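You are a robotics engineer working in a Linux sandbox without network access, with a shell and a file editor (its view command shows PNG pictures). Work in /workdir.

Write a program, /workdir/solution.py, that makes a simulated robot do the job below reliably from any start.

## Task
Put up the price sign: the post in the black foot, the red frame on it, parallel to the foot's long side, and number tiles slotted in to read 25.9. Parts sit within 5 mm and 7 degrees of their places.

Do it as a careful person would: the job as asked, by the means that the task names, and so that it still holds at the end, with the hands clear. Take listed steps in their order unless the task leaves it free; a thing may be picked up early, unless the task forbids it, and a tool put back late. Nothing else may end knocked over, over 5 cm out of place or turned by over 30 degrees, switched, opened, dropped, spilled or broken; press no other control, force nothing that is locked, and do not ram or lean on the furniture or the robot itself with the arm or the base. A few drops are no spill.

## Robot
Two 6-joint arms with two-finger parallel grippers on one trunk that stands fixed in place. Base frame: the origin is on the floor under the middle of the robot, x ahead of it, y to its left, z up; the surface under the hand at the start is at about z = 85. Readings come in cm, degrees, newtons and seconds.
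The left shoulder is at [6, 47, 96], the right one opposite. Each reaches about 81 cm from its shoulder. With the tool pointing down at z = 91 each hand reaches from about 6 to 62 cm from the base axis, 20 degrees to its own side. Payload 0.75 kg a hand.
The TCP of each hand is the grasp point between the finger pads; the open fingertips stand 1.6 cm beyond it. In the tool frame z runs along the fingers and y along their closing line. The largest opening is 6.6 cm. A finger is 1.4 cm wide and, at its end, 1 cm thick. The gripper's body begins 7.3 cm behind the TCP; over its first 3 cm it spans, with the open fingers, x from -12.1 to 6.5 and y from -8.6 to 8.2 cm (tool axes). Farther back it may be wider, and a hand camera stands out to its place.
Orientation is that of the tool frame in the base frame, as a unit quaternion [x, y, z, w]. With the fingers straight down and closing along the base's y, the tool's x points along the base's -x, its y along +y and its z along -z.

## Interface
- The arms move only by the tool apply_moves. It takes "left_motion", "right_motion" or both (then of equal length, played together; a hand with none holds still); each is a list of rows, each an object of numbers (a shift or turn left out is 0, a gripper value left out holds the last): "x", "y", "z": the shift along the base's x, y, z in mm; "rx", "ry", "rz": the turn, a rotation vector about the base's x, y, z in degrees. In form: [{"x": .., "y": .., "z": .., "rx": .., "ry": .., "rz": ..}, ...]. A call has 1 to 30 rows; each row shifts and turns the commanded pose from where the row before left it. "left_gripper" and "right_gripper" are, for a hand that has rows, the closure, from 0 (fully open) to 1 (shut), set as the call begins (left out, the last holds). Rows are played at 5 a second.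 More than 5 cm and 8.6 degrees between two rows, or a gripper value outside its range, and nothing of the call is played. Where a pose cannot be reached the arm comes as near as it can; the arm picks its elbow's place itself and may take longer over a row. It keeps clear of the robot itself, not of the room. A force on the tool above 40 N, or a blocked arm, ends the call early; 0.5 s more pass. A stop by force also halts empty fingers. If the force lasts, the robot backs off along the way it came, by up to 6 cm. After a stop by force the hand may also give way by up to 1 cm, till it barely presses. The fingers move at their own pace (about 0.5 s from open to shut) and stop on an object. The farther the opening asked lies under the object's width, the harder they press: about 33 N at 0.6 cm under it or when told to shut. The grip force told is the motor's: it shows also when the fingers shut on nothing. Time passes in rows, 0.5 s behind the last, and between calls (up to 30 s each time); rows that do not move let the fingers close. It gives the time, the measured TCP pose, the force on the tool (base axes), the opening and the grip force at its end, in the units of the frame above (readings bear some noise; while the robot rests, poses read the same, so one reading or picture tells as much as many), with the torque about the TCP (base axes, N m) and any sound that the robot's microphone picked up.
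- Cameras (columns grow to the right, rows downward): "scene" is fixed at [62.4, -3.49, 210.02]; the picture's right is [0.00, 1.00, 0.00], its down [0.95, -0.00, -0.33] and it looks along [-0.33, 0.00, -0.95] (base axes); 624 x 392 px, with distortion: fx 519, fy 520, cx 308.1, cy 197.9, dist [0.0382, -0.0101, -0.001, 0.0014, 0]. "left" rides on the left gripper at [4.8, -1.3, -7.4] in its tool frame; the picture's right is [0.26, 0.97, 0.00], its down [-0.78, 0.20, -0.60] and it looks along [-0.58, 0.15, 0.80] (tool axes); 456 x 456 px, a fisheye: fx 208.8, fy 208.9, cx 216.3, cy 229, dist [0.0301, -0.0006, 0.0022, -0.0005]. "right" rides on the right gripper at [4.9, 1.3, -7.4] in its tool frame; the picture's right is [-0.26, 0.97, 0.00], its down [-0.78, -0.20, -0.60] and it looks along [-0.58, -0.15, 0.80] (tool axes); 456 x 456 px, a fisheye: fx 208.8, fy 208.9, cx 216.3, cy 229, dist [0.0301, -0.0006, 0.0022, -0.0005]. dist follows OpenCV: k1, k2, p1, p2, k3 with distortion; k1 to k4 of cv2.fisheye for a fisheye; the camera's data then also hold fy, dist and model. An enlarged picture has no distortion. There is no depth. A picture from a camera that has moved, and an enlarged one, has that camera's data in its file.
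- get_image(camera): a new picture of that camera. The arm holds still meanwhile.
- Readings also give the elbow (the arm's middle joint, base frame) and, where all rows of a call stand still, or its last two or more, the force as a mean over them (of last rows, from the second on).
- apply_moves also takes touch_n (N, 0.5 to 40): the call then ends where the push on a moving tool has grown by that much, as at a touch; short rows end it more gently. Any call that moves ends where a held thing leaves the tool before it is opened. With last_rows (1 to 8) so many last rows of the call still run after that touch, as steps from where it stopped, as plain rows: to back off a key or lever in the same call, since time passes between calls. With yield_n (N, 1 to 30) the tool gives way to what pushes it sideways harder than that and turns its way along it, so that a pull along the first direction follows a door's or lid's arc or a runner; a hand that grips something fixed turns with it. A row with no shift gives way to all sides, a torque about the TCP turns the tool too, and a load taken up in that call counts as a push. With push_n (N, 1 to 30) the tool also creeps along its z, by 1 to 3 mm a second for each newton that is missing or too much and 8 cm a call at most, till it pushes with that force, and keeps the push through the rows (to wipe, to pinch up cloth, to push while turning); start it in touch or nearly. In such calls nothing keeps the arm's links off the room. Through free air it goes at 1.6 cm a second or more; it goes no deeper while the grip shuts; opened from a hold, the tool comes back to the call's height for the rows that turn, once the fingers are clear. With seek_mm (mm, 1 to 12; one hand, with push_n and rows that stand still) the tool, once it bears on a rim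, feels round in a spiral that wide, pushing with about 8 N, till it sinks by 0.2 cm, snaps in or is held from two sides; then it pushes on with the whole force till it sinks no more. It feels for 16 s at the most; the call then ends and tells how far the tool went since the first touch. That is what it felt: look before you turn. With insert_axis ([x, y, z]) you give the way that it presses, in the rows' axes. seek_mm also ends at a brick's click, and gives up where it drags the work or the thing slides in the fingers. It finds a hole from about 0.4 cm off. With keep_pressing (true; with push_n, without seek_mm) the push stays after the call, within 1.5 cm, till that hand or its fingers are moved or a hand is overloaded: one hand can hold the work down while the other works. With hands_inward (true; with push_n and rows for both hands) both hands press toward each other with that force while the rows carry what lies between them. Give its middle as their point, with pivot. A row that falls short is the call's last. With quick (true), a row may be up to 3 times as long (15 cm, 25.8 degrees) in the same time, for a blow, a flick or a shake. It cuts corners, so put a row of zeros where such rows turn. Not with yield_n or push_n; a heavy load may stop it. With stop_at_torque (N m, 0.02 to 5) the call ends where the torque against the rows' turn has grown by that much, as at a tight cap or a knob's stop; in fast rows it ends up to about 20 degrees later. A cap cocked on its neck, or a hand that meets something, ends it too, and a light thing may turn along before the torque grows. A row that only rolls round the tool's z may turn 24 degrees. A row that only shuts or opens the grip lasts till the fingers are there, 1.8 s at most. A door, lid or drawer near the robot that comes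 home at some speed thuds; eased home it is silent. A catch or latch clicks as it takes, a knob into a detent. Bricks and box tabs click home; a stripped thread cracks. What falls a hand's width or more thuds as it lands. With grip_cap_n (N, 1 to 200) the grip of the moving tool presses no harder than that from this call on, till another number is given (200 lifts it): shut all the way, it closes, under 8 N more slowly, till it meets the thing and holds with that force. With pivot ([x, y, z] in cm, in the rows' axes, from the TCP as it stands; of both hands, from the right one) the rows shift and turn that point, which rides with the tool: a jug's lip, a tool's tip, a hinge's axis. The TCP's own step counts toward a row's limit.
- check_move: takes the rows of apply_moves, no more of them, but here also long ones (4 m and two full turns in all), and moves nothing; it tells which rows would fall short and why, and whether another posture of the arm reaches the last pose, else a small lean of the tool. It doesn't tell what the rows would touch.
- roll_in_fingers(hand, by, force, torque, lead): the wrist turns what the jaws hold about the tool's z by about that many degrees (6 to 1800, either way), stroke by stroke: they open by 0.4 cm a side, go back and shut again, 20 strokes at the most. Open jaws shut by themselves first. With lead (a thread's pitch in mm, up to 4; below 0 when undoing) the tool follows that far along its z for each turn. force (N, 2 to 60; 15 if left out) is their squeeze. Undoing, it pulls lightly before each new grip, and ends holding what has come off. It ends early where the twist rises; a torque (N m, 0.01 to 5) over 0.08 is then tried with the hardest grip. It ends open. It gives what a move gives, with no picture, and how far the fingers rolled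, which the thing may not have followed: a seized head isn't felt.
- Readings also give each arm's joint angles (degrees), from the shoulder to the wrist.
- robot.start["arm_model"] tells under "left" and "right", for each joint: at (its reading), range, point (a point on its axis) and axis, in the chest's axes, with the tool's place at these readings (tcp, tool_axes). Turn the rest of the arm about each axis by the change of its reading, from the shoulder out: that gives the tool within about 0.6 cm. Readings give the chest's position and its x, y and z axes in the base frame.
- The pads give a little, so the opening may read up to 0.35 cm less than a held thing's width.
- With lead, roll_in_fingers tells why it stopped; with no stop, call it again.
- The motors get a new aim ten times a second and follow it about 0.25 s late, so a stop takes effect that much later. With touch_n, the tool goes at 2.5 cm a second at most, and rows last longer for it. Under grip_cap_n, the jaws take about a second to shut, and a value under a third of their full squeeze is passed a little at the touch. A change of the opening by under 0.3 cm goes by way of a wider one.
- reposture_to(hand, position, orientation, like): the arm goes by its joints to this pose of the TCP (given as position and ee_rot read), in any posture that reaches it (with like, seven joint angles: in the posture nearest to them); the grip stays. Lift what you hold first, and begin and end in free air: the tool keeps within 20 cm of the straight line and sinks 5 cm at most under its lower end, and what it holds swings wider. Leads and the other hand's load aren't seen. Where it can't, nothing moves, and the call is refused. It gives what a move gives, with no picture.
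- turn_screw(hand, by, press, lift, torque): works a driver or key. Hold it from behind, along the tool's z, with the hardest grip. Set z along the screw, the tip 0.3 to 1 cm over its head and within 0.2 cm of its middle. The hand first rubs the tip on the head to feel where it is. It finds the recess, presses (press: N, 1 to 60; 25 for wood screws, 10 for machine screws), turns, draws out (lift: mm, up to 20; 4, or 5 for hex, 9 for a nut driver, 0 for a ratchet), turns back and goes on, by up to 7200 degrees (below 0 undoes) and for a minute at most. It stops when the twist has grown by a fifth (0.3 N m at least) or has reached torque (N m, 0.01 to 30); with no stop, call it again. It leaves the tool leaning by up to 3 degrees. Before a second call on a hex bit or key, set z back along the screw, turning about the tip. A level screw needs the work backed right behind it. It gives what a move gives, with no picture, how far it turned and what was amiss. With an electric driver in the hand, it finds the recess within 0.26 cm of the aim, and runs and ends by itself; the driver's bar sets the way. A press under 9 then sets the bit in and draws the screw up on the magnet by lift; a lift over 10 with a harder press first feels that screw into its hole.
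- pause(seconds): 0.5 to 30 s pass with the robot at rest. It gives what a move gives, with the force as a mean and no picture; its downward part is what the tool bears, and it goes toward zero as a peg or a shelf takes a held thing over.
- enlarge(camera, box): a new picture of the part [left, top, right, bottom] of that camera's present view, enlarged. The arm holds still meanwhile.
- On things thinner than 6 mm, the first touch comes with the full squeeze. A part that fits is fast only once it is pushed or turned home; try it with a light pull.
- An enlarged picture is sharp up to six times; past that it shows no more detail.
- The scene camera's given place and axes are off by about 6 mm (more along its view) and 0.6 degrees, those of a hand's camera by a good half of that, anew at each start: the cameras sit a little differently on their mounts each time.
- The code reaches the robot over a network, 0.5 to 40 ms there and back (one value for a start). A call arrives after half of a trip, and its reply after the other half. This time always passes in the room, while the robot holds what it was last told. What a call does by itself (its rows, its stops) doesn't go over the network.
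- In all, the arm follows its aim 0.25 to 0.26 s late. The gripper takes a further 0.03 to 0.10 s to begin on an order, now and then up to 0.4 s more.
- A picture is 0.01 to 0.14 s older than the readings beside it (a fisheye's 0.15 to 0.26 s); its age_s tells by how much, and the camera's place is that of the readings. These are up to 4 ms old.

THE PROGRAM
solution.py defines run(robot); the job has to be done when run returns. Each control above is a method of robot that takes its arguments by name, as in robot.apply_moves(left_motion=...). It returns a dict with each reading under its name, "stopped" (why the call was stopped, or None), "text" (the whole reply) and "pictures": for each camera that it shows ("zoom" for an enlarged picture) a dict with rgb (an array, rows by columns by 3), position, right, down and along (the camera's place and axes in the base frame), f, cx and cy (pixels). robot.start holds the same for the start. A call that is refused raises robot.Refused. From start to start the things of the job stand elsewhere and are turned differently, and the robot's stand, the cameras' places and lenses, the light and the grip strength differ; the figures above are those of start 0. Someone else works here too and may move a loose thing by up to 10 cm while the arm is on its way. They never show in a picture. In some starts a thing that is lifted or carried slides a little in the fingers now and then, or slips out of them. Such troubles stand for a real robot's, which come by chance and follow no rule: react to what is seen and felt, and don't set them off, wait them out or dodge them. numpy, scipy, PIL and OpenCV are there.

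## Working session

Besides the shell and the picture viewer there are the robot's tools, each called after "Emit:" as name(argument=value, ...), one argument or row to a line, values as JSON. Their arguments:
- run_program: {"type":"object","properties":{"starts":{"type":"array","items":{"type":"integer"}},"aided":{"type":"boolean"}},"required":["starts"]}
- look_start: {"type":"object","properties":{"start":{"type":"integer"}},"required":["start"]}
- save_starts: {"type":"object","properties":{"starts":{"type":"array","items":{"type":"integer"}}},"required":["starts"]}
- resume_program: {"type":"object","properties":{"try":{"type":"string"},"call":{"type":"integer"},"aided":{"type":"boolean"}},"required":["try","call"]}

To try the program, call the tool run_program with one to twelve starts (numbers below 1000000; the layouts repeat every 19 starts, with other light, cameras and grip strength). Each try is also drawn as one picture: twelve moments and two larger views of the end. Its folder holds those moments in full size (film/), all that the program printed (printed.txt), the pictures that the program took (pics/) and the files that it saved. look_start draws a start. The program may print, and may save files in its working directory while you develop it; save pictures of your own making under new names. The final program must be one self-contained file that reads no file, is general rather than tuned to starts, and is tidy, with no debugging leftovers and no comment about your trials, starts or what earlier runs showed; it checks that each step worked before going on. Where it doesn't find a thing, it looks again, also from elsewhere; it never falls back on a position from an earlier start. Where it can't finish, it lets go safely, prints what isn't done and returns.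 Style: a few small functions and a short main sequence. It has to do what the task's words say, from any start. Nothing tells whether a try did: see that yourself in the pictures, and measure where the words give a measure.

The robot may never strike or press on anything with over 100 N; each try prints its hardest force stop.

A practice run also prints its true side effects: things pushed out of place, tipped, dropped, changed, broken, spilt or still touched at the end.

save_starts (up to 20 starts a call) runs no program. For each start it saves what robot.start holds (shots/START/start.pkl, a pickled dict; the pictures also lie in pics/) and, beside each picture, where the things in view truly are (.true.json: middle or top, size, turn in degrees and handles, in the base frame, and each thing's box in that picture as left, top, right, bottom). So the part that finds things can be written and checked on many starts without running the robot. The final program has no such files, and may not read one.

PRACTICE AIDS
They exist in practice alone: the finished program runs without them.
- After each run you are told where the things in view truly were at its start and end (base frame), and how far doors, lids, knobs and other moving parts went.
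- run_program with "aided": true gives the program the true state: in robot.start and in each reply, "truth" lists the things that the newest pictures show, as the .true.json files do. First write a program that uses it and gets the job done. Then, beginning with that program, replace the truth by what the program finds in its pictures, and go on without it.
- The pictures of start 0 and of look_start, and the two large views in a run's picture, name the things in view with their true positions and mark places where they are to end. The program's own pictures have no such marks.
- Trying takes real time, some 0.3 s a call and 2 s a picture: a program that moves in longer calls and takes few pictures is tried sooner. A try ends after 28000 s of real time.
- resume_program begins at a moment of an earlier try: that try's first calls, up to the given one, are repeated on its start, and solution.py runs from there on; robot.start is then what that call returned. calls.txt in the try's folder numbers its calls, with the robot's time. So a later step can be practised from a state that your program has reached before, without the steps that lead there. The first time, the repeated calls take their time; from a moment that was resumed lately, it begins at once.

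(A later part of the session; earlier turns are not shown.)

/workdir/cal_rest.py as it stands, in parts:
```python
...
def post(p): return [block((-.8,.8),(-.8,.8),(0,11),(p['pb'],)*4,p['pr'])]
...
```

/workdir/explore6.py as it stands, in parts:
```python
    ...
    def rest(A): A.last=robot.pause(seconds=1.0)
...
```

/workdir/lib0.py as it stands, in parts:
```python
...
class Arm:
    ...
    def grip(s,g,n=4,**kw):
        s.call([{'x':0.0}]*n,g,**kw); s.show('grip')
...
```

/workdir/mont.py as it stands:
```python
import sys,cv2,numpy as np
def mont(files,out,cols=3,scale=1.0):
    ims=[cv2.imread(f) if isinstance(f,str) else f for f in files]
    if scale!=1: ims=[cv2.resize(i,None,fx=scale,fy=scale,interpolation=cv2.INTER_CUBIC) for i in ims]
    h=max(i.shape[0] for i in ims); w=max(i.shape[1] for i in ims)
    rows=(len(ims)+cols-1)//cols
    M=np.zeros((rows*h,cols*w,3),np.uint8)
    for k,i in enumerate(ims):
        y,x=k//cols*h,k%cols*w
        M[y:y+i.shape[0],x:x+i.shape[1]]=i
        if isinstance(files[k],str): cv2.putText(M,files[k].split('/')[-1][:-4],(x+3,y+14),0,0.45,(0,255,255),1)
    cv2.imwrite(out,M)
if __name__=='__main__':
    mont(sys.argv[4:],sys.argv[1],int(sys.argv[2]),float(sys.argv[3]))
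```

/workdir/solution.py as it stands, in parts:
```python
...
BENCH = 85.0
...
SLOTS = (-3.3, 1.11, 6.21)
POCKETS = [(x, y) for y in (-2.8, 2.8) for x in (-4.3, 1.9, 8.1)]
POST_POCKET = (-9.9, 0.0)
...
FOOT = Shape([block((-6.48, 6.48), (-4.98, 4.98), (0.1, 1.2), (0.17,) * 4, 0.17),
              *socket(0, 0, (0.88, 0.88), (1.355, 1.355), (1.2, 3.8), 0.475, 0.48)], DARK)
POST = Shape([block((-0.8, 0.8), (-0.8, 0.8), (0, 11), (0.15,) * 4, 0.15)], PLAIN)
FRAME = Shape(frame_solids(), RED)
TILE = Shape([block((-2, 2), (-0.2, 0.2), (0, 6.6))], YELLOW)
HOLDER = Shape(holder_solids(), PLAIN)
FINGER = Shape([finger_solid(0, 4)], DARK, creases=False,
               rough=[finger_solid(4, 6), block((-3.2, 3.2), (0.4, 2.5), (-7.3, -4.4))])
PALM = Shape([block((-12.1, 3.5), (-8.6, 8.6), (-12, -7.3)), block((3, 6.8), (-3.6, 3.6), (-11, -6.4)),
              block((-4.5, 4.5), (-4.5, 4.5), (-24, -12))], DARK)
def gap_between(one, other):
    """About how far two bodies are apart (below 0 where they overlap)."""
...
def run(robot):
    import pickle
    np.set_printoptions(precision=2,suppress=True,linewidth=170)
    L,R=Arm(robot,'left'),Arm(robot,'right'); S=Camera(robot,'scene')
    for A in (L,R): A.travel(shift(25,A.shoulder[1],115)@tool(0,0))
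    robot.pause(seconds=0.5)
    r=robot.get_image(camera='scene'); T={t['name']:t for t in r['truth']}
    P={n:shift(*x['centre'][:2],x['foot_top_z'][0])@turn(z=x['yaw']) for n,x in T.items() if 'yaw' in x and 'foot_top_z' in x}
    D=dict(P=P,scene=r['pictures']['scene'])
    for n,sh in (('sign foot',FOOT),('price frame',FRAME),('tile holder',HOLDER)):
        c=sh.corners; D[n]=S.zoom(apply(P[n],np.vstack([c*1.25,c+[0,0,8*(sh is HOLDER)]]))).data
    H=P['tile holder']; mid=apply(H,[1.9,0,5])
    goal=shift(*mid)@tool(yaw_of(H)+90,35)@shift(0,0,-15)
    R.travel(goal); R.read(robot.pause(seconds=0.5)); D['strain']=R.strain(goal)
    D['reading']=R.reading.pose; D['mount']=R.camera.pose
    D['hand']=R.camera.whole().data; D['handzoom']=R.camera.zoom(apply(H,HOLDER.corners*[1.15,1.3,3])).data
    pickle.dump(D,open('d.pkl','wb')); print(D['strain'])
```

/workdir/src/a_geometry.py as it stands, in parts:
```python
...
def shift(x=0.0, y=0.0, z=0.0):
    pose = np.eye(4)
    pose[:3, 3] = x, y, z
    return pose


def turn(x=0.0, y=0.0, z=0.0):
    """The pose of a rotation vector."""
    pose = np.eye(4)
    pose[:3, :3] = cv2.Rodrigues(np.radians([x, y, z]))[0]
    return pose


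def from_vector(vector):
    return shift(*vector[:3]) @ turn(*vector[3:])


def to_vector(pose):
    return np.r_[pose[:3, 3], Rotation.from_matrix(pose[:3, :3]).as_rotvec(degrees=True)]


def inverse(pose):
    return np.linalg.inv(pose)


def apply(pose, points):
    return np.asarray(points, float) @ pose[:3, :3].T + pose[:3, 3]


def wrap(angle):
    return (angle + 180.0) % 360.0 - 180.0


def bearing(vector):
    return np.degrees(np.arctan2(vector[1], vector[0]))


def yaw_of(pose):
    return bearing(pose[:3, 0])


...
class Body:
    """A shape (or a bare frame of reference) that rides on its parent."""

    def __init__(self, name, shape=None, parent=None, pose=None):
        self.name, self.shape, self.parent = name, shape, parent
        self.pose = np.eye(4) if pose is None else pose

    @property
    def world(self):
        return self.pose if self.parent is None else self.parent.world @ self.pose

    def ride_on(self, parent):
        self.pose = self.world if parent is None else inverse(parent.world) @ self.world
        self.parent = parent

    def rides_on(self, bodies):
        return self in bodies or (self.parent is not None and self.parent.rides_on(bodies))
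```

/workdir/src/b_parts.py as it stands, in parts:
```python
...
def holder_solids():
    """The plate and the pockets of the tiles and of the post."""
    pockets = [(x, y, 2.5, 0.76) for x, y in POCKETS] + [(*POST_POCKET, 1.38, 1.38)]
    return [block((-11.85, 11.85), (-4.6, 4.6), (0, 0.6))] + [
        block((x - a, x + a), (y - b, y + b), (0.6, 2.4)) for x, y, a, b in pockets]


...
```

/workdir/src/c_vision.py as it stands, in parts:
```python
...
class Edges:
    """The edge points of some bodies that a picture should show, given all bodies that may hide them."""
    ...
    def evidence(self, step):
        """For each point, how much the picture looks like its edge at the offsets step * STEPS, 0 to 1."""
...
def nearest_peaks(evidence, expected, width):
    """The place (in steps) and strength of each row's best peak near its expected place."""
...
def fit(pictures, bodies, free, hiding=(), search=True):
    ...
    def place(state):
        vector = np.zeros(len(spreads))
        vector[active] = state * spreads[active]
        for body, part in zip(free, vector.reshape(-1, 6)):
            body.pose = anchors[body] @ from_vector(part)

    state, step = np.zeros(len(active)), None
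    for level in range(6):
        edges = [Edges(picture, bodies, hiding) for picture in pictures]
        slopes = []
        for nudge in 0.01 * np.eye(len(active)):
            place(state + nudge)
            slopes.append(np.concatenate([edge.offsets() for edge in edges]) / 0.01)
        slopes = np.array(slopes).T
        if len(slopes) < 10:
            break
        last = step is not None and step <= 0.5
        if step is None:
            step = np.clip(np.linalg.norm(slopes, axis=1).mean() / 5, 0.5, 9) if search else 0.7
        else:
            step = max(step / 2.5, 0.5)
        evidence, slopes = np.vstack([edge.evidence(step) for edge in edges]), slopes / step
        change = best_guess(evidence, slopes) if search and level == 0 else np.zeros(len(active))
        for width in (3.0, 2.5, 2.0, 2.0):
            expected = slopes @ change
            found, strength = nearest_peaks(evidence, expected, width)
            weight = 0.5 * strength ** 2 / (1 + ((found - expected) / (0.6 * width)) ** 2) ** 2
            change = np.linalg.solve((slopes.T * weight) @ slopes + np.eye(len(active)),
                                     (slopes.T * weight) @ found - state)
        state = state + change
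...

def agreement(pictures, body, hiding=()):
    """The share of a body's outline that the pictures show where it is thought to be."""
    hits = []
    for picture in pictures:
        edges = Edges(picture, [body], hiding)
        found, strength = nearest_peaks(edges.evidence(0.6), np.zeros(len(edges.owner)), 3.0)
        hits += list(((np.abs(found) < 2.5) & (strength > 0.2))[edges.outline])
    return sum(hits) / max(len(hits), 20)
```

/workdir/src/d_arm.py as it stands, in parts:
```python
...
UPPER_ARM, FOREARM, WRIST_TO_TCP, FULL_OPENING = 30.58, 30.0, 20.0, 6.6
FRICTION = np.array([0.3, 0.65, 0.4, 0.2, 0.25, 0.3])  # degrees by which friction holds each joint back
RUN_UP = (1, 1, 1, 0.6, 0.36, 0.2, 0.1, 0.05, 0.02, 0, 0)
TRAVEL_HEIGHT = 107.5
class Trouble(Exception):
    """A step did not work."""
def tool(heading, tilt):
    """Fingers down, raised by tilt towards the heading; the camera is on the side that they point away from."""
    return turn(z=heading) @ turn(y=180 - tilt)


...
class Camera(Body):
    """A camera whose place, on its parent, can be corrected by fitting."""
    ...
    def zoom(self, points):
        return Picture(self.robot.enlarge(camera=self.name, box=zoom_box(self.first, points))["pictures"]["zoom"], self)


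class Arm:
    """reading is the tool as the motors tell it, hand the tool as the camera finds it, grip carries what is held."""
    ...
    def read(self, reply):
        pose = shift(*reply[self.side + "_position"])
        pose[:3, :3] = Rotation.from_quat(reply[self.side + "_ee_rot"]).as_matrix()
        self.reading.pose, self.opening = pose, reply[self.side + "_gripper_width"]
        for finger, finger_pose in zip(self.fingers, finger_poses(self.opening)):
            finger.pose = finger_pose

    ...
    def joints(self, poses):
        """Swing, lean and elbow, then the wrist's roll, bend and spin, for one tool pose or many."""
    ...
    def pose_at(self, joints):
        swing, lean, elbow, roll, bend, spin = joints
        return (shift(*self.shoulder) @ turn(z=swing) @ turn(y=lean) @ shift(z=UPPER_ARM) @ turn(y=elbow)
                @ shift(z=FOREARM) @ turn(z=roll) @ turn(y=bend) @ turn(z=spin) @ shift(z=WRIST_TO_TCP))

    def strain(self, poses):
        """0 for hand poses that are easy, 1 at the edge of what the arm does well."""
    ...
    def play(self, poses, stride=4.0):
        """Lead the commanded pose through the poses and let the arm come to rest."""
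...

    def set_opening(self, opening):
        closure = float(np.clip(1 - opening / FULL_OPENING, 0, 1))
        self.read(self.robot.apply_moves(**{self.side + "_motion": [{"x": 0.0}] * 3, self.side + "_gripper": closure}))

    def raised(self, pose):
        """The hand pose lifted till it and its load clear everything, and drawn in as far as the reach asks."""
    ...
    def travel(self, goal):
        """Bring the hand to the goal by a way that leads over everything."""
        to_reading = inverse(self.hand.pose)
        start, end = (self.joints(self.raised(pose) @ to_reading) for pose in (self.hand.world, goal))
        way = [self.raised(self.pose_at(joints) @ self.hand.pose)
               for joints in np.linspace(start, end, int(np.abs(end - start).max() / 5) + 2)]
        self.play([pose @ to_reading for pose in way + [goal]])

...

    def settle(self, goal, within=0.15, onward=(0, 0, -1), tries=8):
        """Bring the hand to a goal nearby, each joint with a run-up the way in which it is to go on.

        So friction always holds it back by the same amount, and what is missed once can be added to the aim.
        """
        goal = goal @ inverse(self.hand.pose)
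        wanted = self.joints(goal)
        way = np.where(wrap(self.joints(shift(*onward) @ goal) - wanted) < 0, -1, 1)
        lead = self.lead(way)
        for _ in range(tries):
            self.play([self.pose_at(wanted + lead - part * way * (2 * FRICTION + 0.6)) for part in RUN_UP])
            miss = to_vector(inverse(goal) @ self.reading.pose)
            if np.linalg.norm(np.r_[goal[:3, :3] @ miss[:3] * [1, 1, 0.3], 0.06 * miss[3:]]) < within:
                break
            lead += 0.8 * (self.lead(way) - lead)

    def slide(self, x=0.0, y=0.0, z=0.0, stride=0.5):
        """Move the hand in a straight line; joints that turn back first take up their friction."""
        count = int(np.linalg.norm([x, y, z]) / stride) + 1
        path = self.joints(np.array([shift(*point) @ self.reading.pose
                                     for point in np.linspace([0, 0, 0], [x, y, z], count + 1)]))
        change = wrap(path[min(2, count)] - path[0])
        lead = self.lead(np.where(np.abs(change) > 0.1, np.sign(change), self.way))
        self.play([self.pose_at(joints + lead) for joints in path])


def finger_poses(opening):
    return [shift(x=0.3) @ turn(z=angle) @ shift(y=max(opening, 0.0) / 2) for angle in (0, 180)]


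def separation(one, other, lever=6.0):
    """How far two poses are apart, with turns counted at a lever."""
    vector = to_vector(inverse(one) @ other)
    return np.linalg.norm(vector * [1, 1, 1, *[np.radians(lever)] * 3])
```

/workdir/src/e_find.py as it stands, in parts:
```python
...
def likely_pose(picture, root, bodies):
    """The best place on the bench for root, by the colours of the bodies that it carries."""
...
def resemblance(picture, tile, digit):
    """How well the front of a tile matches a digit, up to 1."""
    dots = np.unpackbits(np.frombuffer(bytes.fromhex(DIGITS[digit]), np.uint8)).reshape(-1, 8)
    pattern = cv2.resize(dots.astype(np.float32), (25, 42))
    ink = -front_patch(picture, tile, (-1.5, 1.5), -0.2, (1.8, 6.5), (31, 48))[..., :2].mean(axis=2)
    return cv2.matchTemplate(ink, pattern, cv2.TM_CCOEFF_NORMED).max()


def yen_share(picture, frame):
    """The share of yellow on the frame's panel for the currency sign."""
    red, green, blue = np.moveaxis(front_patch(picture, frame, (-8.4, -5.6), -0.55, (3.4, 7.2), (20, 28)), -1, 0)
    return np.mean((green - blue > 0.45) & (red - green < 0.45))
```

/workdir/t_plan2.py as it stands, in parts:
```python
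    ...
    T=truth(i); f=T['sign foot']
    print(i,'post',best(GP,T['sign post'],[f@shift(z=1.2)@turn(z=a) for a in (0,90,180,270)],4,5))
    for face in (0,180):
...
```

View /workdir/start0/pics/000_scene.png

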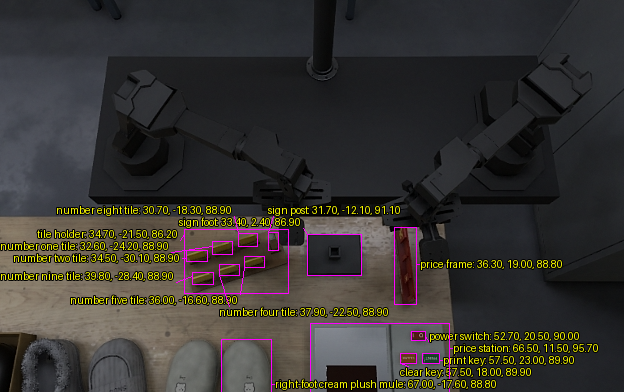

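```bash
cd /workdir && python - <<'E'
s=open('src/d_arm.py').read()
a=s.index('    def settle(');b=s.index('    def slide(')
s=s[:a]+'''    def come_down(self, goal, rise=1.0, within=0.2, tries=8):
        """Come down on a goal nearby from rise above it, again and again till it is met.

        Each joint takes a run-up the same way, so friction holds it back alike and a miss can be added to its aim.
        """
        goal = goal @ inverse(self.hand.pose)
        path = self.joints(np.array([shift(z=rise * part) @ goal for part in EASE]))
        way = np.where(wrap(path[-1] - path[0]) < 0, -1, 1)
        lead = self.lead(way)
        for _ in range(tries):
            self.slide(z=max(0.0, goal[2, 3] + rise - self.reading.pose[2, 3]), stride=1.0)
            run_up = [path[0] - part * way * (2 * FRICTION + 0.4) for part in (1, 1, 0.6, 0.3)]
            self.play([self.pose_at(joints + lead) for joints in (*run_up, *path)], stride=2.0)
            if misfit(self.reading.pose, goal) < within:
                break
            lead += 0.8 * wrap(path[-1] - self.joints(self.reading.pose))

'''+s[b:]
s=s.replace('RUN_UP = (1, 1, 1, 0.6, 0.36, 0.2, 0.1, 0.05, 0.02, 0, 0)','EASE = (1, 0.8, 0.6, 0.42, 0.28, 0.17, 0.09, 0.04, 0.01, 0, 0)')
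s=s.replace('''        count = int(np.linalg.norm([x, y, z]) / stride) + 1
''','''        count = int(np.ceil(np.linalg.norm([x, y, z]) / stride))
        if not count:
            return
''')
a=s.index('def separation')
s=s[:a]+'''def misfit(pose, goal):
    """How far a pose is from a goal, in cm; height counts less, and a degree as 0.05 cm."""
    return np.linalg.norm(np.r_[(pose - goal)[:3, 3] * [1, 1, 0.3], 0.05 * to_vector(inverse(goal) @ pose)[3:]])
'''
s=s.replace('''    def set_opening(''','''    def rest(self):
        self.read(self.robot.pause(seconds=0.5))

    def set_opening(''')
open('src/d_arm.py','w').write(s)
E
cat > src/f_bench.py <<'E'


# ---------------------------------------------------------------- what is known of the bench, and looking at it

HAND_ERROR = np.array([1.2, 1.2, 1.2, 3, 3, 4])
SLIP = np.array([0.4, 0.05, 0.4, 0.7, 4, 0.7])


class Bench:
    def __init__(self, robot):
        self.arms, self.scene = [Arm(robot, "left"), Arm(robot, "right")], Camera(robot, "scene")
        self.foot, self.frame, self.holder = Body("foot", FOOT), Body("frame", FRAME), Body("holder", HOLDER)
        self.post = Body("post", POST, self.holder, shift(*POST_POCKET, 0.6))
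        self.tiles = [Body("tile", TILE, self.holder, shift(x, y, 0.6)) for x, y in POCKETS]
        self.parts = [self.foot, self.frame, self.holder, self.post, *self.tiles]
        self.bodies = self.parts + self.arms[0].bodies + self.arms[1].bodies
        self.surveyed = False

    def on(self, *bases):
        return [part for part in self.parts if part.rides_on(bases)]

    def other(self, arm):
        return self.arms[arm is self.arms[0]]


def corners_of(bodies, margin=0.0):
    corners = np.vstack([apply(body.world, body.shape.corners) for body in bodies])
    return around(corners, margin)


def around(points, margin):
    return (np.atleast_2d(points)[:, None] + margin * np.vstack([np.eye(3), -np.eye(3)])).reshape(-1, 3)


def calibrate(arm):
    """Find how the hand's camera sits, by the fingers in its pictures."""
    pictures = [arm.camera.whole(), arm.camera.zoom(around(apply(arm.hand.world, [[0.3, -4, 0], [0.3, 4, 0]]), 1.8))]
    fit(pictures[:1], arm.fingers, {arm.camera: [0.3, 0.3, 0.3, 0.35, 0.35, 0.35]})
    fit(pictures, arm.fingers, {arm.camera: [0.1, 0.1, 0.1, 0.2, 0.2, 0.2]}, search=False)


def park(arm):
    goal = shift(25, arm.shoulder[1], 115) @ tool(0, 0)
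    if misfit(arm.hand.world, goal) > 4:
        arm.travel(goal)


def survey(bench):
    """With the arms aside, find holder, foot and frame in the scene camera's pictures."""
    for arm in bench.arms:
        park(arm)
    whole = bench.scene.whole()
    for root in (bench.holder, bench.foot, bench.frame):
        if root.parent is None:
            bodies, last = bench.on(root), root.pose
            guess = root.pose = likely_pose(whole, root, bodies)
            close, found = [bench.scene.zoom(corners_of(bodies, 3))], []
            for pose in (guess, guess @ shift(x=3.8 * (root is bench.holder)) @ turn(z=180)):
                if not bench.surveyed or abs(yaw_of(inverse(last) @ pose)) <= 90:
                    root.pose = pose
                    fit(close, bodies, {root: [1, 1, 0, 0, 0, 4], bench.scene: [0, 0, 1, 0, 0, 0]}, bench.parts)
                    found.append((agreement(close, root, bench.parts), root.pose))
            share, root.pose = max(found, key=lambda pair: pair[0])
            if share < 0.35:
                root.pose = last
                raise Trouble(f"the {root.name} is not found")
    bench.surveyed = True


def look(bench, arm, base, focus):
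    """Correct the arm's hand by what its camera shows of the base and the parts on it; gives the close picture."""
    arm.rest()
    bodies, pictures = bench.on(base), [arm.camera.whole()]
    before = arm.hand.pose
    fit(pictures, bodies, {arm.hand: HAND_ERROR}, bench.bodies)
    if agreement(pictures, bodies, bench.bodies) < 0.5:
        arm.hand.pose = before
        raise Trouble(f"the {base.name} is not where it was")
    pictures.append(arm.camera.zoom(focus))
    fit(pictures, bodies, {arm.hand: HAND_ERROR / 4}, bench.bodies, search=False)
    return pictures[-1]


def look_at_load(bench, arm, seat, wide):
    """Find with both hands' cameras how the held part lies to its seat."""
    watcher, part = bench.other(arm), arm.held
    base = bench.on(seat.root)
    arm.rest()
    watcher.rest()
    own, other = arm.camera.whole(), watcher.camera.whole()
    error = HAND_ERROR * (1.0 if wide else 0.3)
    fit([other], base, {watcher.hand: error}, bench.bodies)
    fit([own], [part], {arm.grip: SLIP}, bench.bodies)
    fit([own, other], [*base, part, *arm.fingers], {arm.hand: error}, bench.bodies)
    focus = np.vstack([around(apply(seat.world, [0, 0, seat.depth]), 3.5), corners_of([part], 0.5)])
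    pictures = [own, other, arm.camera.zoom(focus), watcher.camera.zoom(focus)]
    fit(pictures, [*base, part], {arm.hand: HAND_ERROR / 4, watcher.hand: HAND_ERROR / 4, arm.grip: SLIP / 2},
        bench.bodies, search=False)
    return pictures
E
cat > src/g_plan.py <<'E'


# ---------------------------------------------------------------- choosing grasps, viewpoints and the foot's place

def pinches(spots, tilts):
    """Hand poses, in a part's axes, whose pads meet at the spots (x, z, heading)."""
    return np.array([shift(x, 0, z) @ tool(heading, tilt) @ shift(-0.3, 0, -0.9)
                     for x, z, heading in spots for tilt in tilts])


SIDES = (0, 90, 180, 270)
GRASPS = {FOOT: (2.7, pinches([(0, 2.8, heading) for heading in SIDES], range(0, 50, 5))),
          POST: (1.6, pinches([(0, 9.6, heading) for heading in SIDES], range(20, 65, 5))),
          FRAME: (1.15, pinches([(x, 6.3, heading) for x in (-7.1, -1.1, 3.66, 8.2) for heading in (0, 180)],
                                range(0, 75, 5))),
          TILE: (0.4, pinches([(-0.6, 5.7, 0), (0.6, 5.7, 180)], range(10, 55, 5)))}


class Seat(Body):
    """Where a part belongs; it goes in by depth."""

    def __init__(self, parent, pose, depth):
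        super().__init__("seat", None, parent, pose)
        self.depth = depth


def hand_at(pose, opening):
    palm = Body("hand", PALM, pose=pose)
    return [palm] + [Body("finger", FINGER, palm, finger) for finger in finger_poses(opening)]


def fits(bench, part, pose, grasp):
    """Whether there is room for a hand that holds the part at that pose."""
    palm, *fingers = hand_at(pose @ grasp, GRASPS[part.shape][0] + 1.5)
    others = [other for other in bench.parts if not other.rides_on([part])]
    return (corners_of([palm])[:, 2].min() > BENCH + 3
            and all(gap_between(palm, other) > 0.35 for other in [*others, Body("part", part.shape, pose=pose)])
            and all(gap_between(finger, other) > 0.05 for finger in fingers for other in others))


def free_grasps(bench, part):
    return np.array([grasp for grasp in GRASPS[part.shape][1] if fits(bench, part, part.world, grasp)]).reshape(-1, 4, 4)


def efforts(bench, part, grasps, goal, depth):
    """For each arm and grasp, how hard it is to take the part up and to bring it to the goal."""
    stations = np.array([part.world, shift(z=4) @ part.world, goal, shift(z=depth + 2) @ goal])
    poses = (stations[:, None] @ grasps).reshape(-1, 4, 4)
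    tilts = np.degrees(np.arccos(-grasps[:, 2, 2]))
    price = 0.004 * np.abs(tilts - 30) + 0.02 * np.abs(grasps[:, 0, 3])
    return np.array([np.maximum(arm.strain(poses).reshape(4, -1).max(axis=0), 0.3) + price for arm in bench.arms])


def choose_grasp(bench, part, seats):
    """The easiest arm, grasp and seat with room for the hand."""
    grasps = free_grasps(bench, part)
    if len(grasps):
        table = np.array([efforts(bench, part, grasps, seat.world, seat.depth) for seat in seats])
        for seat, arm, grasp in zip(*np.unravel_index(np.argsort(table, axis=None), table.shape)):
            if table[seat, arm, grasp] < 1.35 and fits(bench, part, seats[seat].world, grasps[grasp]):
                return bench.arms[arm], grasps[grasp], seats[seat]
    raise Trouble(f"no hand can bring the {part.name} to its place")


def go_and_see(bench, arms, point, headings, tilts):
    """Bring a hand to look at the point, about along one of the headings, clear of the parts and the other hand."""
    options = []
    for heading, aside, tilt in itertools.product(headings, range(-50, 51, 10), tilts):
        pose = shift(*point) @ tool(heading + aside, tilt) @ shift(z=-16)
        options += [(arm.strain(pose) + (aside / 50) ** 2, arm, pose) for arm in arms]
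    for _, arm, pose in sorted(options, key=lambda option: option[0]):
        hand = hand_at(pose, FULL_OPENING)
        if (corners_of(hand)[:, 2].min() > BENCH + 12 and
                all(gap_between(a, b) > 4 for a in hand for b in bench.parts + bench.other(arm).bodies)):
            arm.set_opening(FULL_OPENING)
            arm.travel(pose)
            return arm
    raise Trouble("there is no place to look from")
E
cat > src/h_job.py <<'E'


# ---------------------------------------------------------------- the job

def read_tiles(bench):
    """The tiles that bear the price's digits."""
    holder = bench.holder
    arm = go_and_see(bench, bench.arms, apply(holder.world, [1.9, 0, 5]), [yaw_of(holder.world) + 90], [35])
    picture = look(bench, arm, holder, corners_of(bench.tiles, 1))
    park(arm)
    scores = np.array([[resemblance(picture, tile, digit) for tile in bench.tiles] for digit in PRICE])
    if scores.max(axis=1).min() < 0.75 or len(set(scores.argmax(axis=1))) < len(PRICE):
        raise Trouble("the digits cannot be read")
    return [bench.tiles[index] for index in scores.argmax(axis=1)]


def find_front(bench):
    """Tell the frame's front, which bears the yellow currency sign, from its back."""
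    frame = bench.frame
    yaw = yaw_of(frame.world)
    arm = go_and_see(bench, bench.arms, apply(frame.world, [0, 0, 4]), [yaw + 90, yaw - 90], [35, 45])
    if apply(inverse(frame.world), arm.camera.world[:3, 3])[1] > 0:
        frame.pose = frame.pose @ turn(z=180)
    picture = look(bench, arm, frame, corners_of([frame], 1))
    if yen_share(picture, frame) < 0.08:
        frame.pose = frame.pose @ turn(z=180)
    park(arm)


def pick(bench, arm, part, grasp):
    width = GRASPS[part.shape][0]
    park(bench.other(arm))
    arm.set_opening(width + 2.2)
    focus = around((part.world @ grasp)[:3, 3] - [0, 0, 2], 4.5)
    arm.travel(shift(z=4) @ part.world @ grasp @ shift(z=-8))
    look(bench, arm, part.root, focus)
    arm.come_down(shift(z=3.5) @ part.world @ grasp, within=0.5)
    look(bench, arm, part.root, focus)
    arm.come_down(part.world @ grasp, rise=3)
    arm.set_opening(0)
    if abs(arm.opening - width + 0.1) > 0.3:
        raise Trouble(f"the fingers missed the {part.name}")
    shifted = to_vector(inverse(arm.hand.world) @ part.world @ grasp) * [1, 0, 1, 0, 1, 0]
    arm.grip.pose, arm.held = from_vector(shifted), part
    part.parent, part.pose = arm.grip, inverse(grasp)


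def place(bench, arm, seat):
    part = arm.held

    def hand_for(height):
        return seat.world @ shift(z=height) @ inverse(part.world) @ arm.hand.world

    arm.travel(arm.raised(hand_for(seat.depth + 2)))
    heading = bearing(hand_for(0)[:3, 1]) - 90
    go_and_see(bench, [bench.other(arm)], apply(seat.world, [0, 0, seat.depth + 2]), [heading + 90, heading - 90], [45, 60])
    look_at_load(bench, arm, seat, wide=True)
    arm.come_down(hand_for(seat.depth + 2.5), within=0.4)
    look_at_load(bench, arm, seat, wide=False)
    for _ in range(3):
        arm.come_down(hand_for(seat.depth + 0.5), rise=2, within=0.1)
        look_at_load(bench, arm, seat, wide=False)
        if misfit(part.world, seat.world @ shift(z=seat.depth + 0.5)) < 0.14:
            break
    while (left := (inverse(seat.world) @ part.world)[2, 3]) > 0.1:
        step = min(left + 0.2, 1.3)
        arm.slide(z=-step, stride=0.25)
        dev_step(arm, seat)
        if (inverse(seat.world) @ part.world)[2, 3] > left - step + 0.45:
            break
    look_at_load(bench, arm, seat, wide=False)
    arm.set_opening(GRASPS[part.shape][0] + 1.5)
    arm.held, part.parent, part.pose = None, seat.parent, seat.pose
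    arm.slide(z=3.5)


def transfer(bench, part, seats):
    arm, grasp, seat = choose_grasp(bench, part, seats)
    pick(bench, arm, part, grasp)
    arm.slide(z=3.5)
    place(bench, arm, seat)


PRICE = "259"


def run(robot):
    bench = Bench(robot)
    for arm in bench.arms:
        calibrate(arm)
    survey(bench)
    tiles = read_tiles(bench)
    find_front(bench)
    transfer(bench, bench.post, [Seat(bench.foot, shift(z=1.2) @ turn(z=side), 2.6) for side in SIDES])
    facing = turn(z=180 - yaw_of(bench.post.pose))
    transfer(bench, bench.frame, [Seat(bench.post, facing @ shift(z=8.7), 2.3)])
    for tile, x in zip(tiles, SLOTS):
        transfer(bench, tile, [Seat(bench.frame, shift(x, 0, 3), 4.7)])
    for arm in bench.arms:
        park(arm)
E
python - <<'E'
s=open('/workdir/src/a_geometry.py').read()
s=s.replace('''    def ride_on(self''','''    @property
    def root(self):
        return self if self.parent is None else self.parent.root

    def ride_on(self''')
open('/workdir/src/a_geometry.py','w').write(s)
s=open('/workdir/src/c_vision.py').read()
s=s.replace('''def agreement(pictures, body, hiding=()):
    """The share of a body's outline that the pictures show where it is thought to be."""''','''def agreement(pictures, bodies, hiding=()):
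    """The share of the bodies' outlines that the pictures show where they are thought to be."""''').replace("Edges(picture, [body], hiding)","Edges(picture, bodies, hiding)")
s=s.replace('''        if len(slopes) < 10:
            break
''','''        moving = np.linalg.norm(slopes, axis=1) > 1e-3
        if moving.sum() < 10:
            break
        slopes = slopes[moving]
''').replace("np.vstack([edge.evidence(step) for edge in edges]), slopes","np.vstack([edge.evidence(step) for edge in edges])[moving], slopes")
open('/workdir/src/c_vision.py','w').write(s)
s=open('/workdir/src/f_bench.py').read()
s=s.replace("agreement(close, root, bench.parts)","agreement(close, [root], bench.parts)")
open('/workdir/src/f_bench.py','w').write(s)
E
cat > hooks.py <<'E'


# ======== development hooks
import pickle, time as _time
np.set_printoptions(precision=2, suppress=True, linewidth=200, floatmode='fixed')
_log = open('log.txt', 'w')
_state = dict(n=0, truth={}, calls=0, t=0, reply=None)
def _p(*a): print(f"[{_state['calls']} {_state['t']:.0f}s]", *a, file=_log, flush=True)
def _overlay(pic, bodies, hiding=(), scale=2, gamma=0.7):
    im = (255 * (pic.rgb[..., ::-1] / 255.) ** gamma).astype(np.uint8)
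    im = cv2.resize(im, None, fx=scale, fy=scale, interpolation=cv2.INTER_CUBIC)
    e = Edges(pic, list(bodies), hiding)
    found, st = nearest_peaks(e.evidence(0.6), np.zeros(len(e.owner)), 3.0)
    for p, f, s in zip(e.start, found, st):
        cv2.circle(im, tuple(np.rint(((p + 0.5) * scale - 0.5) * 16).astype(int)), 16, (0, 255, 0) if abs(f) < 2.5 and s > 0.2 else (255, 0, 255), -1, cv2.LINE_AA, 4)
    return im
def _save(tag, pics, bodies, hiding):
    _state['n'] += 1
    ims = [_overlay(p, bodies, hiding, 1.5) for p in pics]
    h = max(i.shape[0] for i in ims); ims = [np.pad(i, ((0, h - i.shape[0]), (0, 0), (0, 0))) for i in ims]
    im = np.hstack(ims) if len(ims) != 4 else np.vstack([np.hstack(ims[:2]), np.hstack(ims[2:])])
    cv2.imwrite('o%02d_%s.jpg' % (_state['n'], tag), im); return 'o%02d' % _state['n']
class _Robot:
    def __init__(s, r): s.r = r; s.start = r.start; s.Refused = r.Refused
    def __getattr__(s, name):
        def call(**k):
            reply = getattr(s.r, name)(**k); _state['calls'] += 1; _state['t'] = reply.get('t', _state['t'])
            if 'left_force' in reply: _state['reply'] = reply
            for t in reply.get('truth') or []: _state['truth'][t['name']] = t
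            if reply.get('stopped'): _p('STOPPED', reply['stopped'])
            if reply.get('sound') or reply.get('sounds'): _p('SOUND', reply.get('sound'), reply.get('sounds'))
            elif any(w in reply.get('text', '') for w in ('click', 'thud', 'sound')): _p('TEXT', [l for l in reply['text'].split('\n') if any(w in l for w in ('click', 'thud', 'sound'))])
            return reply
        return call
_NAMES = {'foot': 'sign foot', 'post': 'sign post', 'frame': 'price frame', 'holder': 'tile holder'}
def _tname(bench, b):
    return _NAMES.get(b.name) or 'number %s tile' % ['eight', 'one', 'two', 'five', 'four', 'nine'][bench.tiles.index(b)]
def _true_rel(bench, a, b):
    """true middle of a relative to true middle of b (b's axes), minus the estimate"""
    T = _state['truth']; ta, tb = T.get(_tname(bench, a)), T.get(_tname(bench, b))
    if not ta or not tb: return ''
    mid = lambda x: apply(x.world, [0, 0, x.shape.corners[:, 2].max() / 2])
    d = (np.array(ta['centre']) - tb['centre']) - (mid(a) - mid(b))
    return f"true-est {d @ b.world[:3, :3]} yaw {wrap(ta['yaw'] - tb['yaw'] - yaw_of(a.world) + yaw_of(b.world) + 45) % 90 - 45:.0f} tilts {ta.get('tilt')} {tb.get('tilt')}"
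_fit, _pics = fit, []
def fit(pictures, *a, **k):
    _pics[:] = pictures; return _fit(pictures, *a, **k)
_look = look
def look(bench, arm, base, *a, **k):
    try: return _look(bench, arm, base, *a, **k)
    finally:
        _p('look', arm.side, base.name, _save(base.name, _pics, bench.on(base) + arm.fingers, bench.bodies), 'hand', to_vector(arm.hand.pose), ['%.2f' % agreement([p], bench.on(base), bench.bodies) for p in _pics])
_load = look_at_load
def look_at_load(bench, arm, seat, *a, **k):
    try: return _load(bench, arm, seat, *a, **k)
    finally:
        part = arm.held; base = bench.on(seat.root)
        _p('load', part.name, _save(part.name, _pics, base + [part] + arm.fingers, bench.bodies), 'off', to_vector(inverse(seat.world @ shift(z=seat.depth)) @ part.world), 'grip', to_vector(arm.grip.pose), _true_rel(bench, part, seat.parent))
        _p('     hands', to_vector(arm.hand.pose), to_vector(bench.other(arm).hand.pose), ' '.join('%.2f/%.2f' % (agreement([p], base, bench.bodies), agreement([p], [part], bench.bodies)) for p in _pics))
def dev_step(arm, seat):
    _p('  step', to_vector(inverse(seat.world) @ arm.held.world), 'F', _state['reply'][arm.side + '_force'])
_choose = choose_grasp
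def choose_grasp(bench, part, seats):
    arm, g, seat = _choose(bench, part, seats)
    _p('GRASP', part.name, arm.side, apply(g, [0.3, 0, 0.9]), 'heading %.0f tilt %.0f' % (bearing(g[:3, 1]) - 90, np.degrees(np.arccos(-g[2, 2]))), 'effort %.2f' % efforts(bench, part, g[None], seat.world, seat.depth)[bench.arms.index(arm), 0])
    return arm, g, seat
_down = Arm.come_down
def _come_down(s, goal, *a, **k):
    n = _state['calls']; _down(s, goal, *a, **k); _p('  down', s.side, 'calls', _state['calls'] - n, (s.hand.world - goal)[:3, 3], '%.2f' % misfit(s.hand.world, goal))
Arm.come_down = _come_down
_open = Arm.set_opening
def _set_opening(s, o, *a, **k):
    _open(s, o, *a, **k)
    if o < 6: _p('  opening', s.side, '%.2f ->' % o, s.opening)
Arm.set_opening = _set_opening
_cal = calibrate
def calibrate(arm):
    m = arm.camera.pose; _cal(arm); _p('mount', arm.side, to_vector(inverse(m) @ arm.camera.pose), ['%.2f' % agreement([p], arm.fingers) for p in _pics], _save('cal', _pics, arm.fingers, []))
_run = run
def run(robot):
    try: _run(_Robot(robot))
    except Trouble as e: _p('TROUBLE', e); print('TROUBLE', e)
E
cat > build.sh <<'E'
#!/bin/sh
cd /workdir; cat src/[a-y]_*.py $@ > solution.py; python -m py_compile solution.py
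E
chmod +x build.sh; ./build.sh hooks.py
```

```text
(no output)
```

Emit:
run_program(
  starts=[0],
  aided=true,
)

```text
start 0: the program ran to its end; ended at 24 s after 16 calls; force stops 0; side effects: none; picture: runs/014_start0/film.png
truly, at the start (base frame, cm): sign foot middle [33.4, 2.4, 86.9], turned 90.0 degrees; sign post middle [31.7, -12.1, 91.1], turned -72.0 degrees; price frame middle [36.3, 19.0, 88.8], turned 3.0 degrees; number two tile middle [34.5, -30.1, 88.9], turned -72.0 degrees; number five tile middle [36.0, -16.6, 88.9], turned -72.0 degrees; number nine tile middle [39.8, -28.4, 88.9], turned -72.0 degrees; number eight tile middle [30.7, -18.3, 88.9], turned -72.0 degrees; number one tile middle [32.6, -24.2, 88.9], turned -72.0 degrees; number four tile middle [37.9, -22.5, 88.9], turned -72.0 degrees; tile holder middle [34.7, -21.5, 86.2], turned -72.0 degrees; power switch middle [52.7, 20.5, 90.0], turned to 10.0 degrees (shut -10.0, open 10.0); clear key middle [57.5, 18.0, 89.9], slid to -0.0 (shut 0.0, open 0.3); print key middle [57.5, 23.0, 89.9], slid to -0.0 (shut 0.0, open 0.3); price station middle [66.5, 11.5, 95.7], turned -90.0 degrees; left bench drawer middle [42.2, -21.2, 69.1], slid to 0.0 (shut 0.0, open 38.0); right-foot cream plush mule middle [67.0, -17.6, 88.8], turned -87.0 degrees
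truly, at the end (base frame, cm): sign foot middle [33.4, 2.4, 86.9], turned 90.0 degrees; sign post middle [31.7, -12.1, 91.1], turned -72.0 degrees; price frame middle [36.3, 19.0, 88.8], turned 3.0 degrees; number two tile middle [34.5, -30.1, 88.9], turned -72.0 degrees; number five tile middle [36.0, -16.6, 88.9], turned -72.0 degrees; number nine tile middle [39.8, -28.4, 88.9], turned -72.0 degrees; number one tile middle [32.6, -24.2, 88.9], turned -72.0 degrees; number four tile middle [37.9, -22.5, 88.9], turned -72.0 degrees; number eight tile middle [30.7, -18.3, 88.9], turned -72.0 degrees; tile holder middle [34.7, -21.5, 86.2], turned -72.0 degrees
truly, parts that move: power switch turns from -10 (shut) to 10 (open) degrees: 10 at the start, 10 to 10 on the way, 10 at the end; clear key slides from 0 (shut) to 3 (open) mm: -0 at the start, -0 to -0 on the way, -0 at the end; print key slides from 0 (shut) to 3 (open) mm: -0 at the start, -0 to -0 on the way, -0 at the end; left bench drawer slides from 0 (shut) to 380 (open) mm: 0 at the start, 0 to 0 on the way, 0 at the end
TROUBLE the digits cannot be read
```

```bash
cd /workdir/runs/014_start0 && ls; cat log.txt; python ../../mont.py ../../tmp/m.png 1 0.8 o0*.jpg
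```

```text
calls.txt
film
film.png
log.txt
o01_cal.jpg
o02_cal.jpg
o03_holder.jpg
pics
printed.txt
solution.py
[2 0s] mount left [-0.29  0.31 -0.37  0.09 -0.02 -0.53] ['1.00', '1.00'] o01
[4 0s] mount right [-0.07  0.09  0.64 -0.35  0.06  0.21] ['0.97', '0.95'] o02
[15 19s] look right holder o03 hand [-0.37  0.80  0.29  0.54 -0.59 -0.69] ['0.90', '0.72']
[16 24s] TROUBLE the digits cannot be read
```

View /workdir/tmp/m.png

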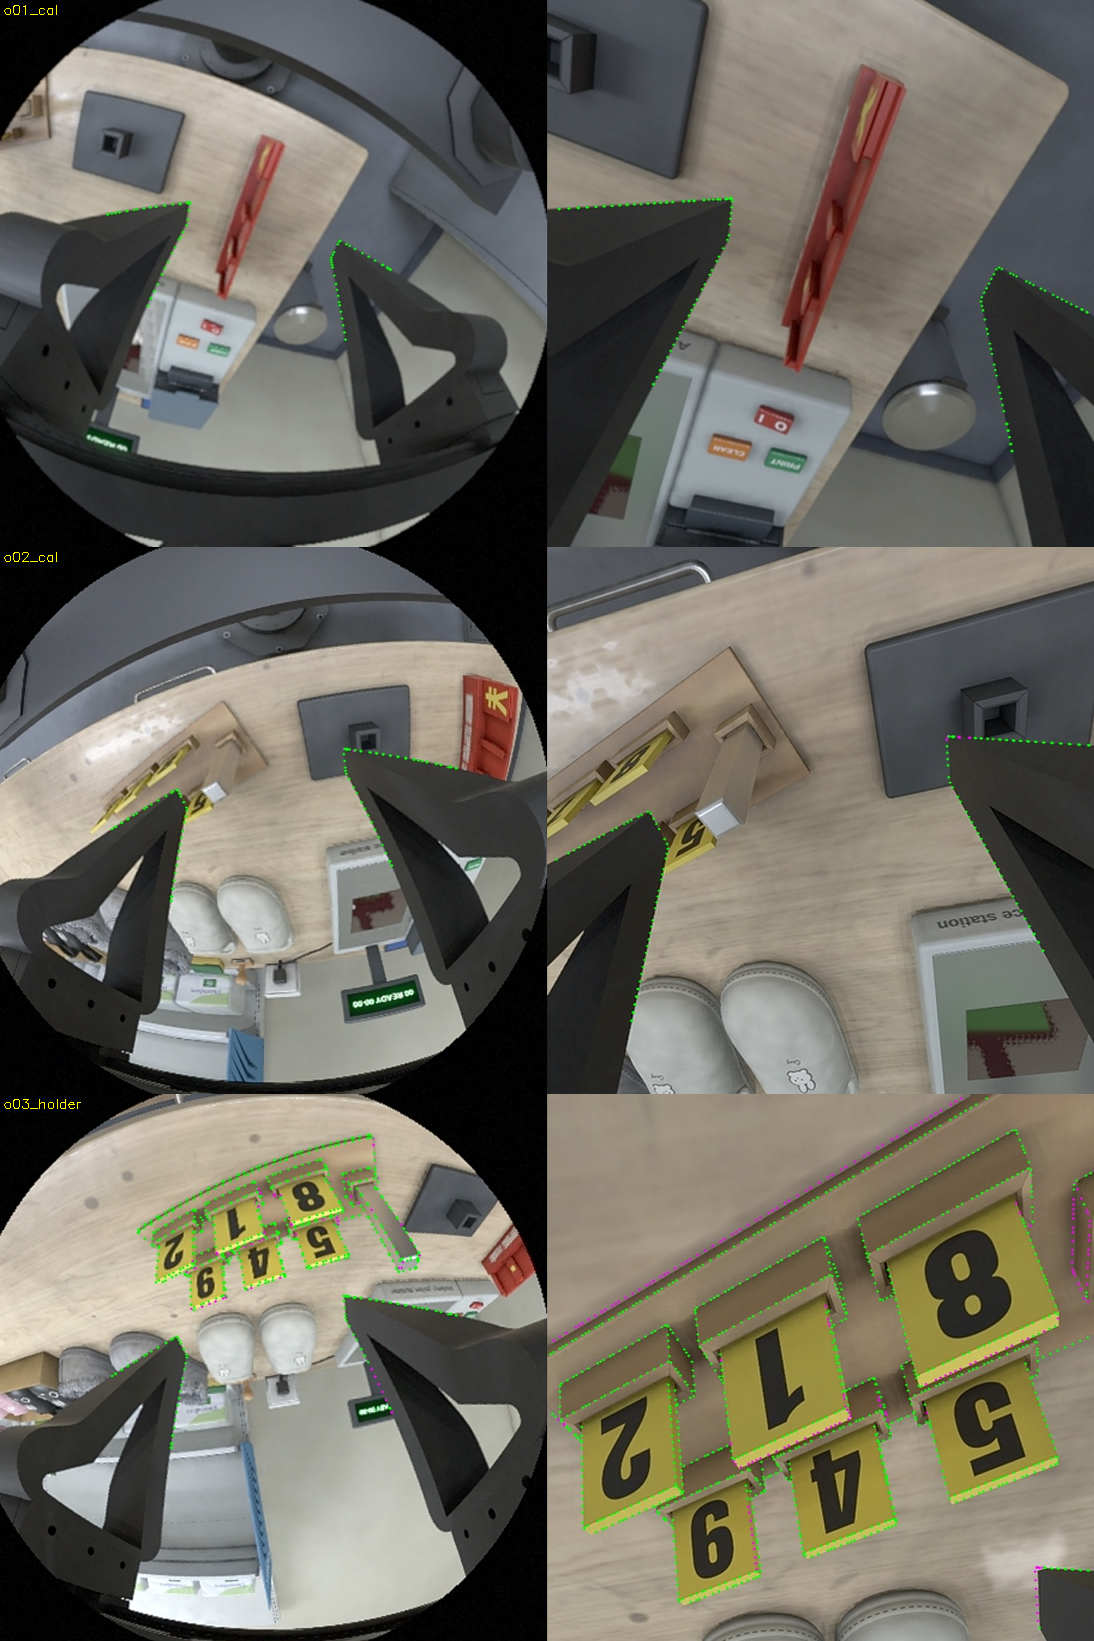

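```bash
cd /workdir && python - <<'E'
s=open('src/h_job.py').read()
s=s.replace('''    park(arm)
    scores = np.array([[resemblance(picture, tile, digit) for tile in bench.tiles] for digit in PRICE])
''','''    scores = np.array([[resemblance(picture, tile, digit) for tile in bench.tiles] for digit in PRICE])
    park(arm)
''')
open('src/h_job.py','w').write(s)
s=open('src/b_parts.py').read()
s=s.replace("(-4.6, 4.6), (0, 0.6))","(-4.6, 4.6), (0.12, 0.6))")
open('src/b_parts.py','w').write(s)
E
./build.sh hooks.py
```

```text
(no output)
```

Emit:
run_program(
  starts=[0],
  aided=true,
)

```text
start 0: the program ran to its end; ended at 568 s after 346 calls; force stops 0; side effects: sign on the floor; picture: runs/015_start0/film.png
truly, at the start (base frame, cm): sign foot middle [33.4, 2.4, 86.9], turned 90.0 degrees; sign post middle [31.7, -12.1, 91.1], turned -72.0 degrees; price frame middle [36.3, 19.0, 88.8], turned 3.0 degrees; number two tile middle [34.5, -30.1, 88.9], turned -72.0 degrees; number five tile middle [36.0, -16.6, 88.9], turned -72.0 degrees; number nine tile middle [39.8, -28.4, 88.9], turned -72.0 degrees; number eight tile middle [30.7, -18.3, 88.9], turned -72.0 degrees; number one tile middle [32.6, -24.2, 88.9], turned -72.0 degrees; number four tile middle [37.9, -22.5, 88.9], turned -72.0 degrees; tile holder middle [34.7, -21.5, 86.2], turned -72.0 degrees; power switch middle [52.7, 20.5, 90.0], turned to 10.0 degrees (shut -10.0, open 10.0); clear key middle [57.5, 18.0, 89.9], slid to -0.0 (shut 0.0, open 0.3); print key middle [57.5, 23.0, 89.9], slid to -0.0 (shut 0.0, open 0.3); price station middle [66.5, 11.5, 95.7], turned -90.0 degrees; left bench drawer middle [42.2, -21.2, 69.1], slid to 0.0 (shut 0.0,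 open 38.0); right-foot cream plush mule middle [67.0, -17.6, 88.8], turned -87.0 degrees
truly, at the end (base frame, cm): sign foot middle [33.4, 2.4, 86.9], turned 90.0 degrees; sign post middle [35.4, -6.6, 85.8], turned 123.0 degrees; price frame middle [33.6, 2.7, 92.6], turned -89.0 degrees; number two tile middle [26.4, -8.5, 85.5], turned 153.0 degrees; number nine tile middle [39.8, -11.7, 85.2], turned 6.0 degrees; number one tile middle [32.4, -24.3, 88.9], turned -73.0 degrees; number four tile middle [37.8, -22.6, 88.9], turned -72.0 degrees; number eight tile middle [30.6, -18.3, 88.9], turned -73.0 degrees; tile holder middle [34.5, -21.5, 86.2], turned -73.0 degrees
truly, parts that move: power switch turns from -10 (shut) to 10 (open) degrees: 10 at the start, 10 to 10 on the way, 10 at the end; clear key slides from 0 (shut) to 3 (open) mm: -0 at the start, -0 to -0 on the way, -0 at the end; print key slides from 0 (shut) to 3 (open) mm: -0 at the start, -0 to -0 on the way, -0 at the end; left bench drawer slides from 0 (shut) to 380 (open) mm: 0 at the start, 0 to 0 on the way, 0 at the end; printer lid turns from 0 (shut) to 105 (open) degrees: -0 at the start, -0 to -0 on the way, -0 at the end
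```

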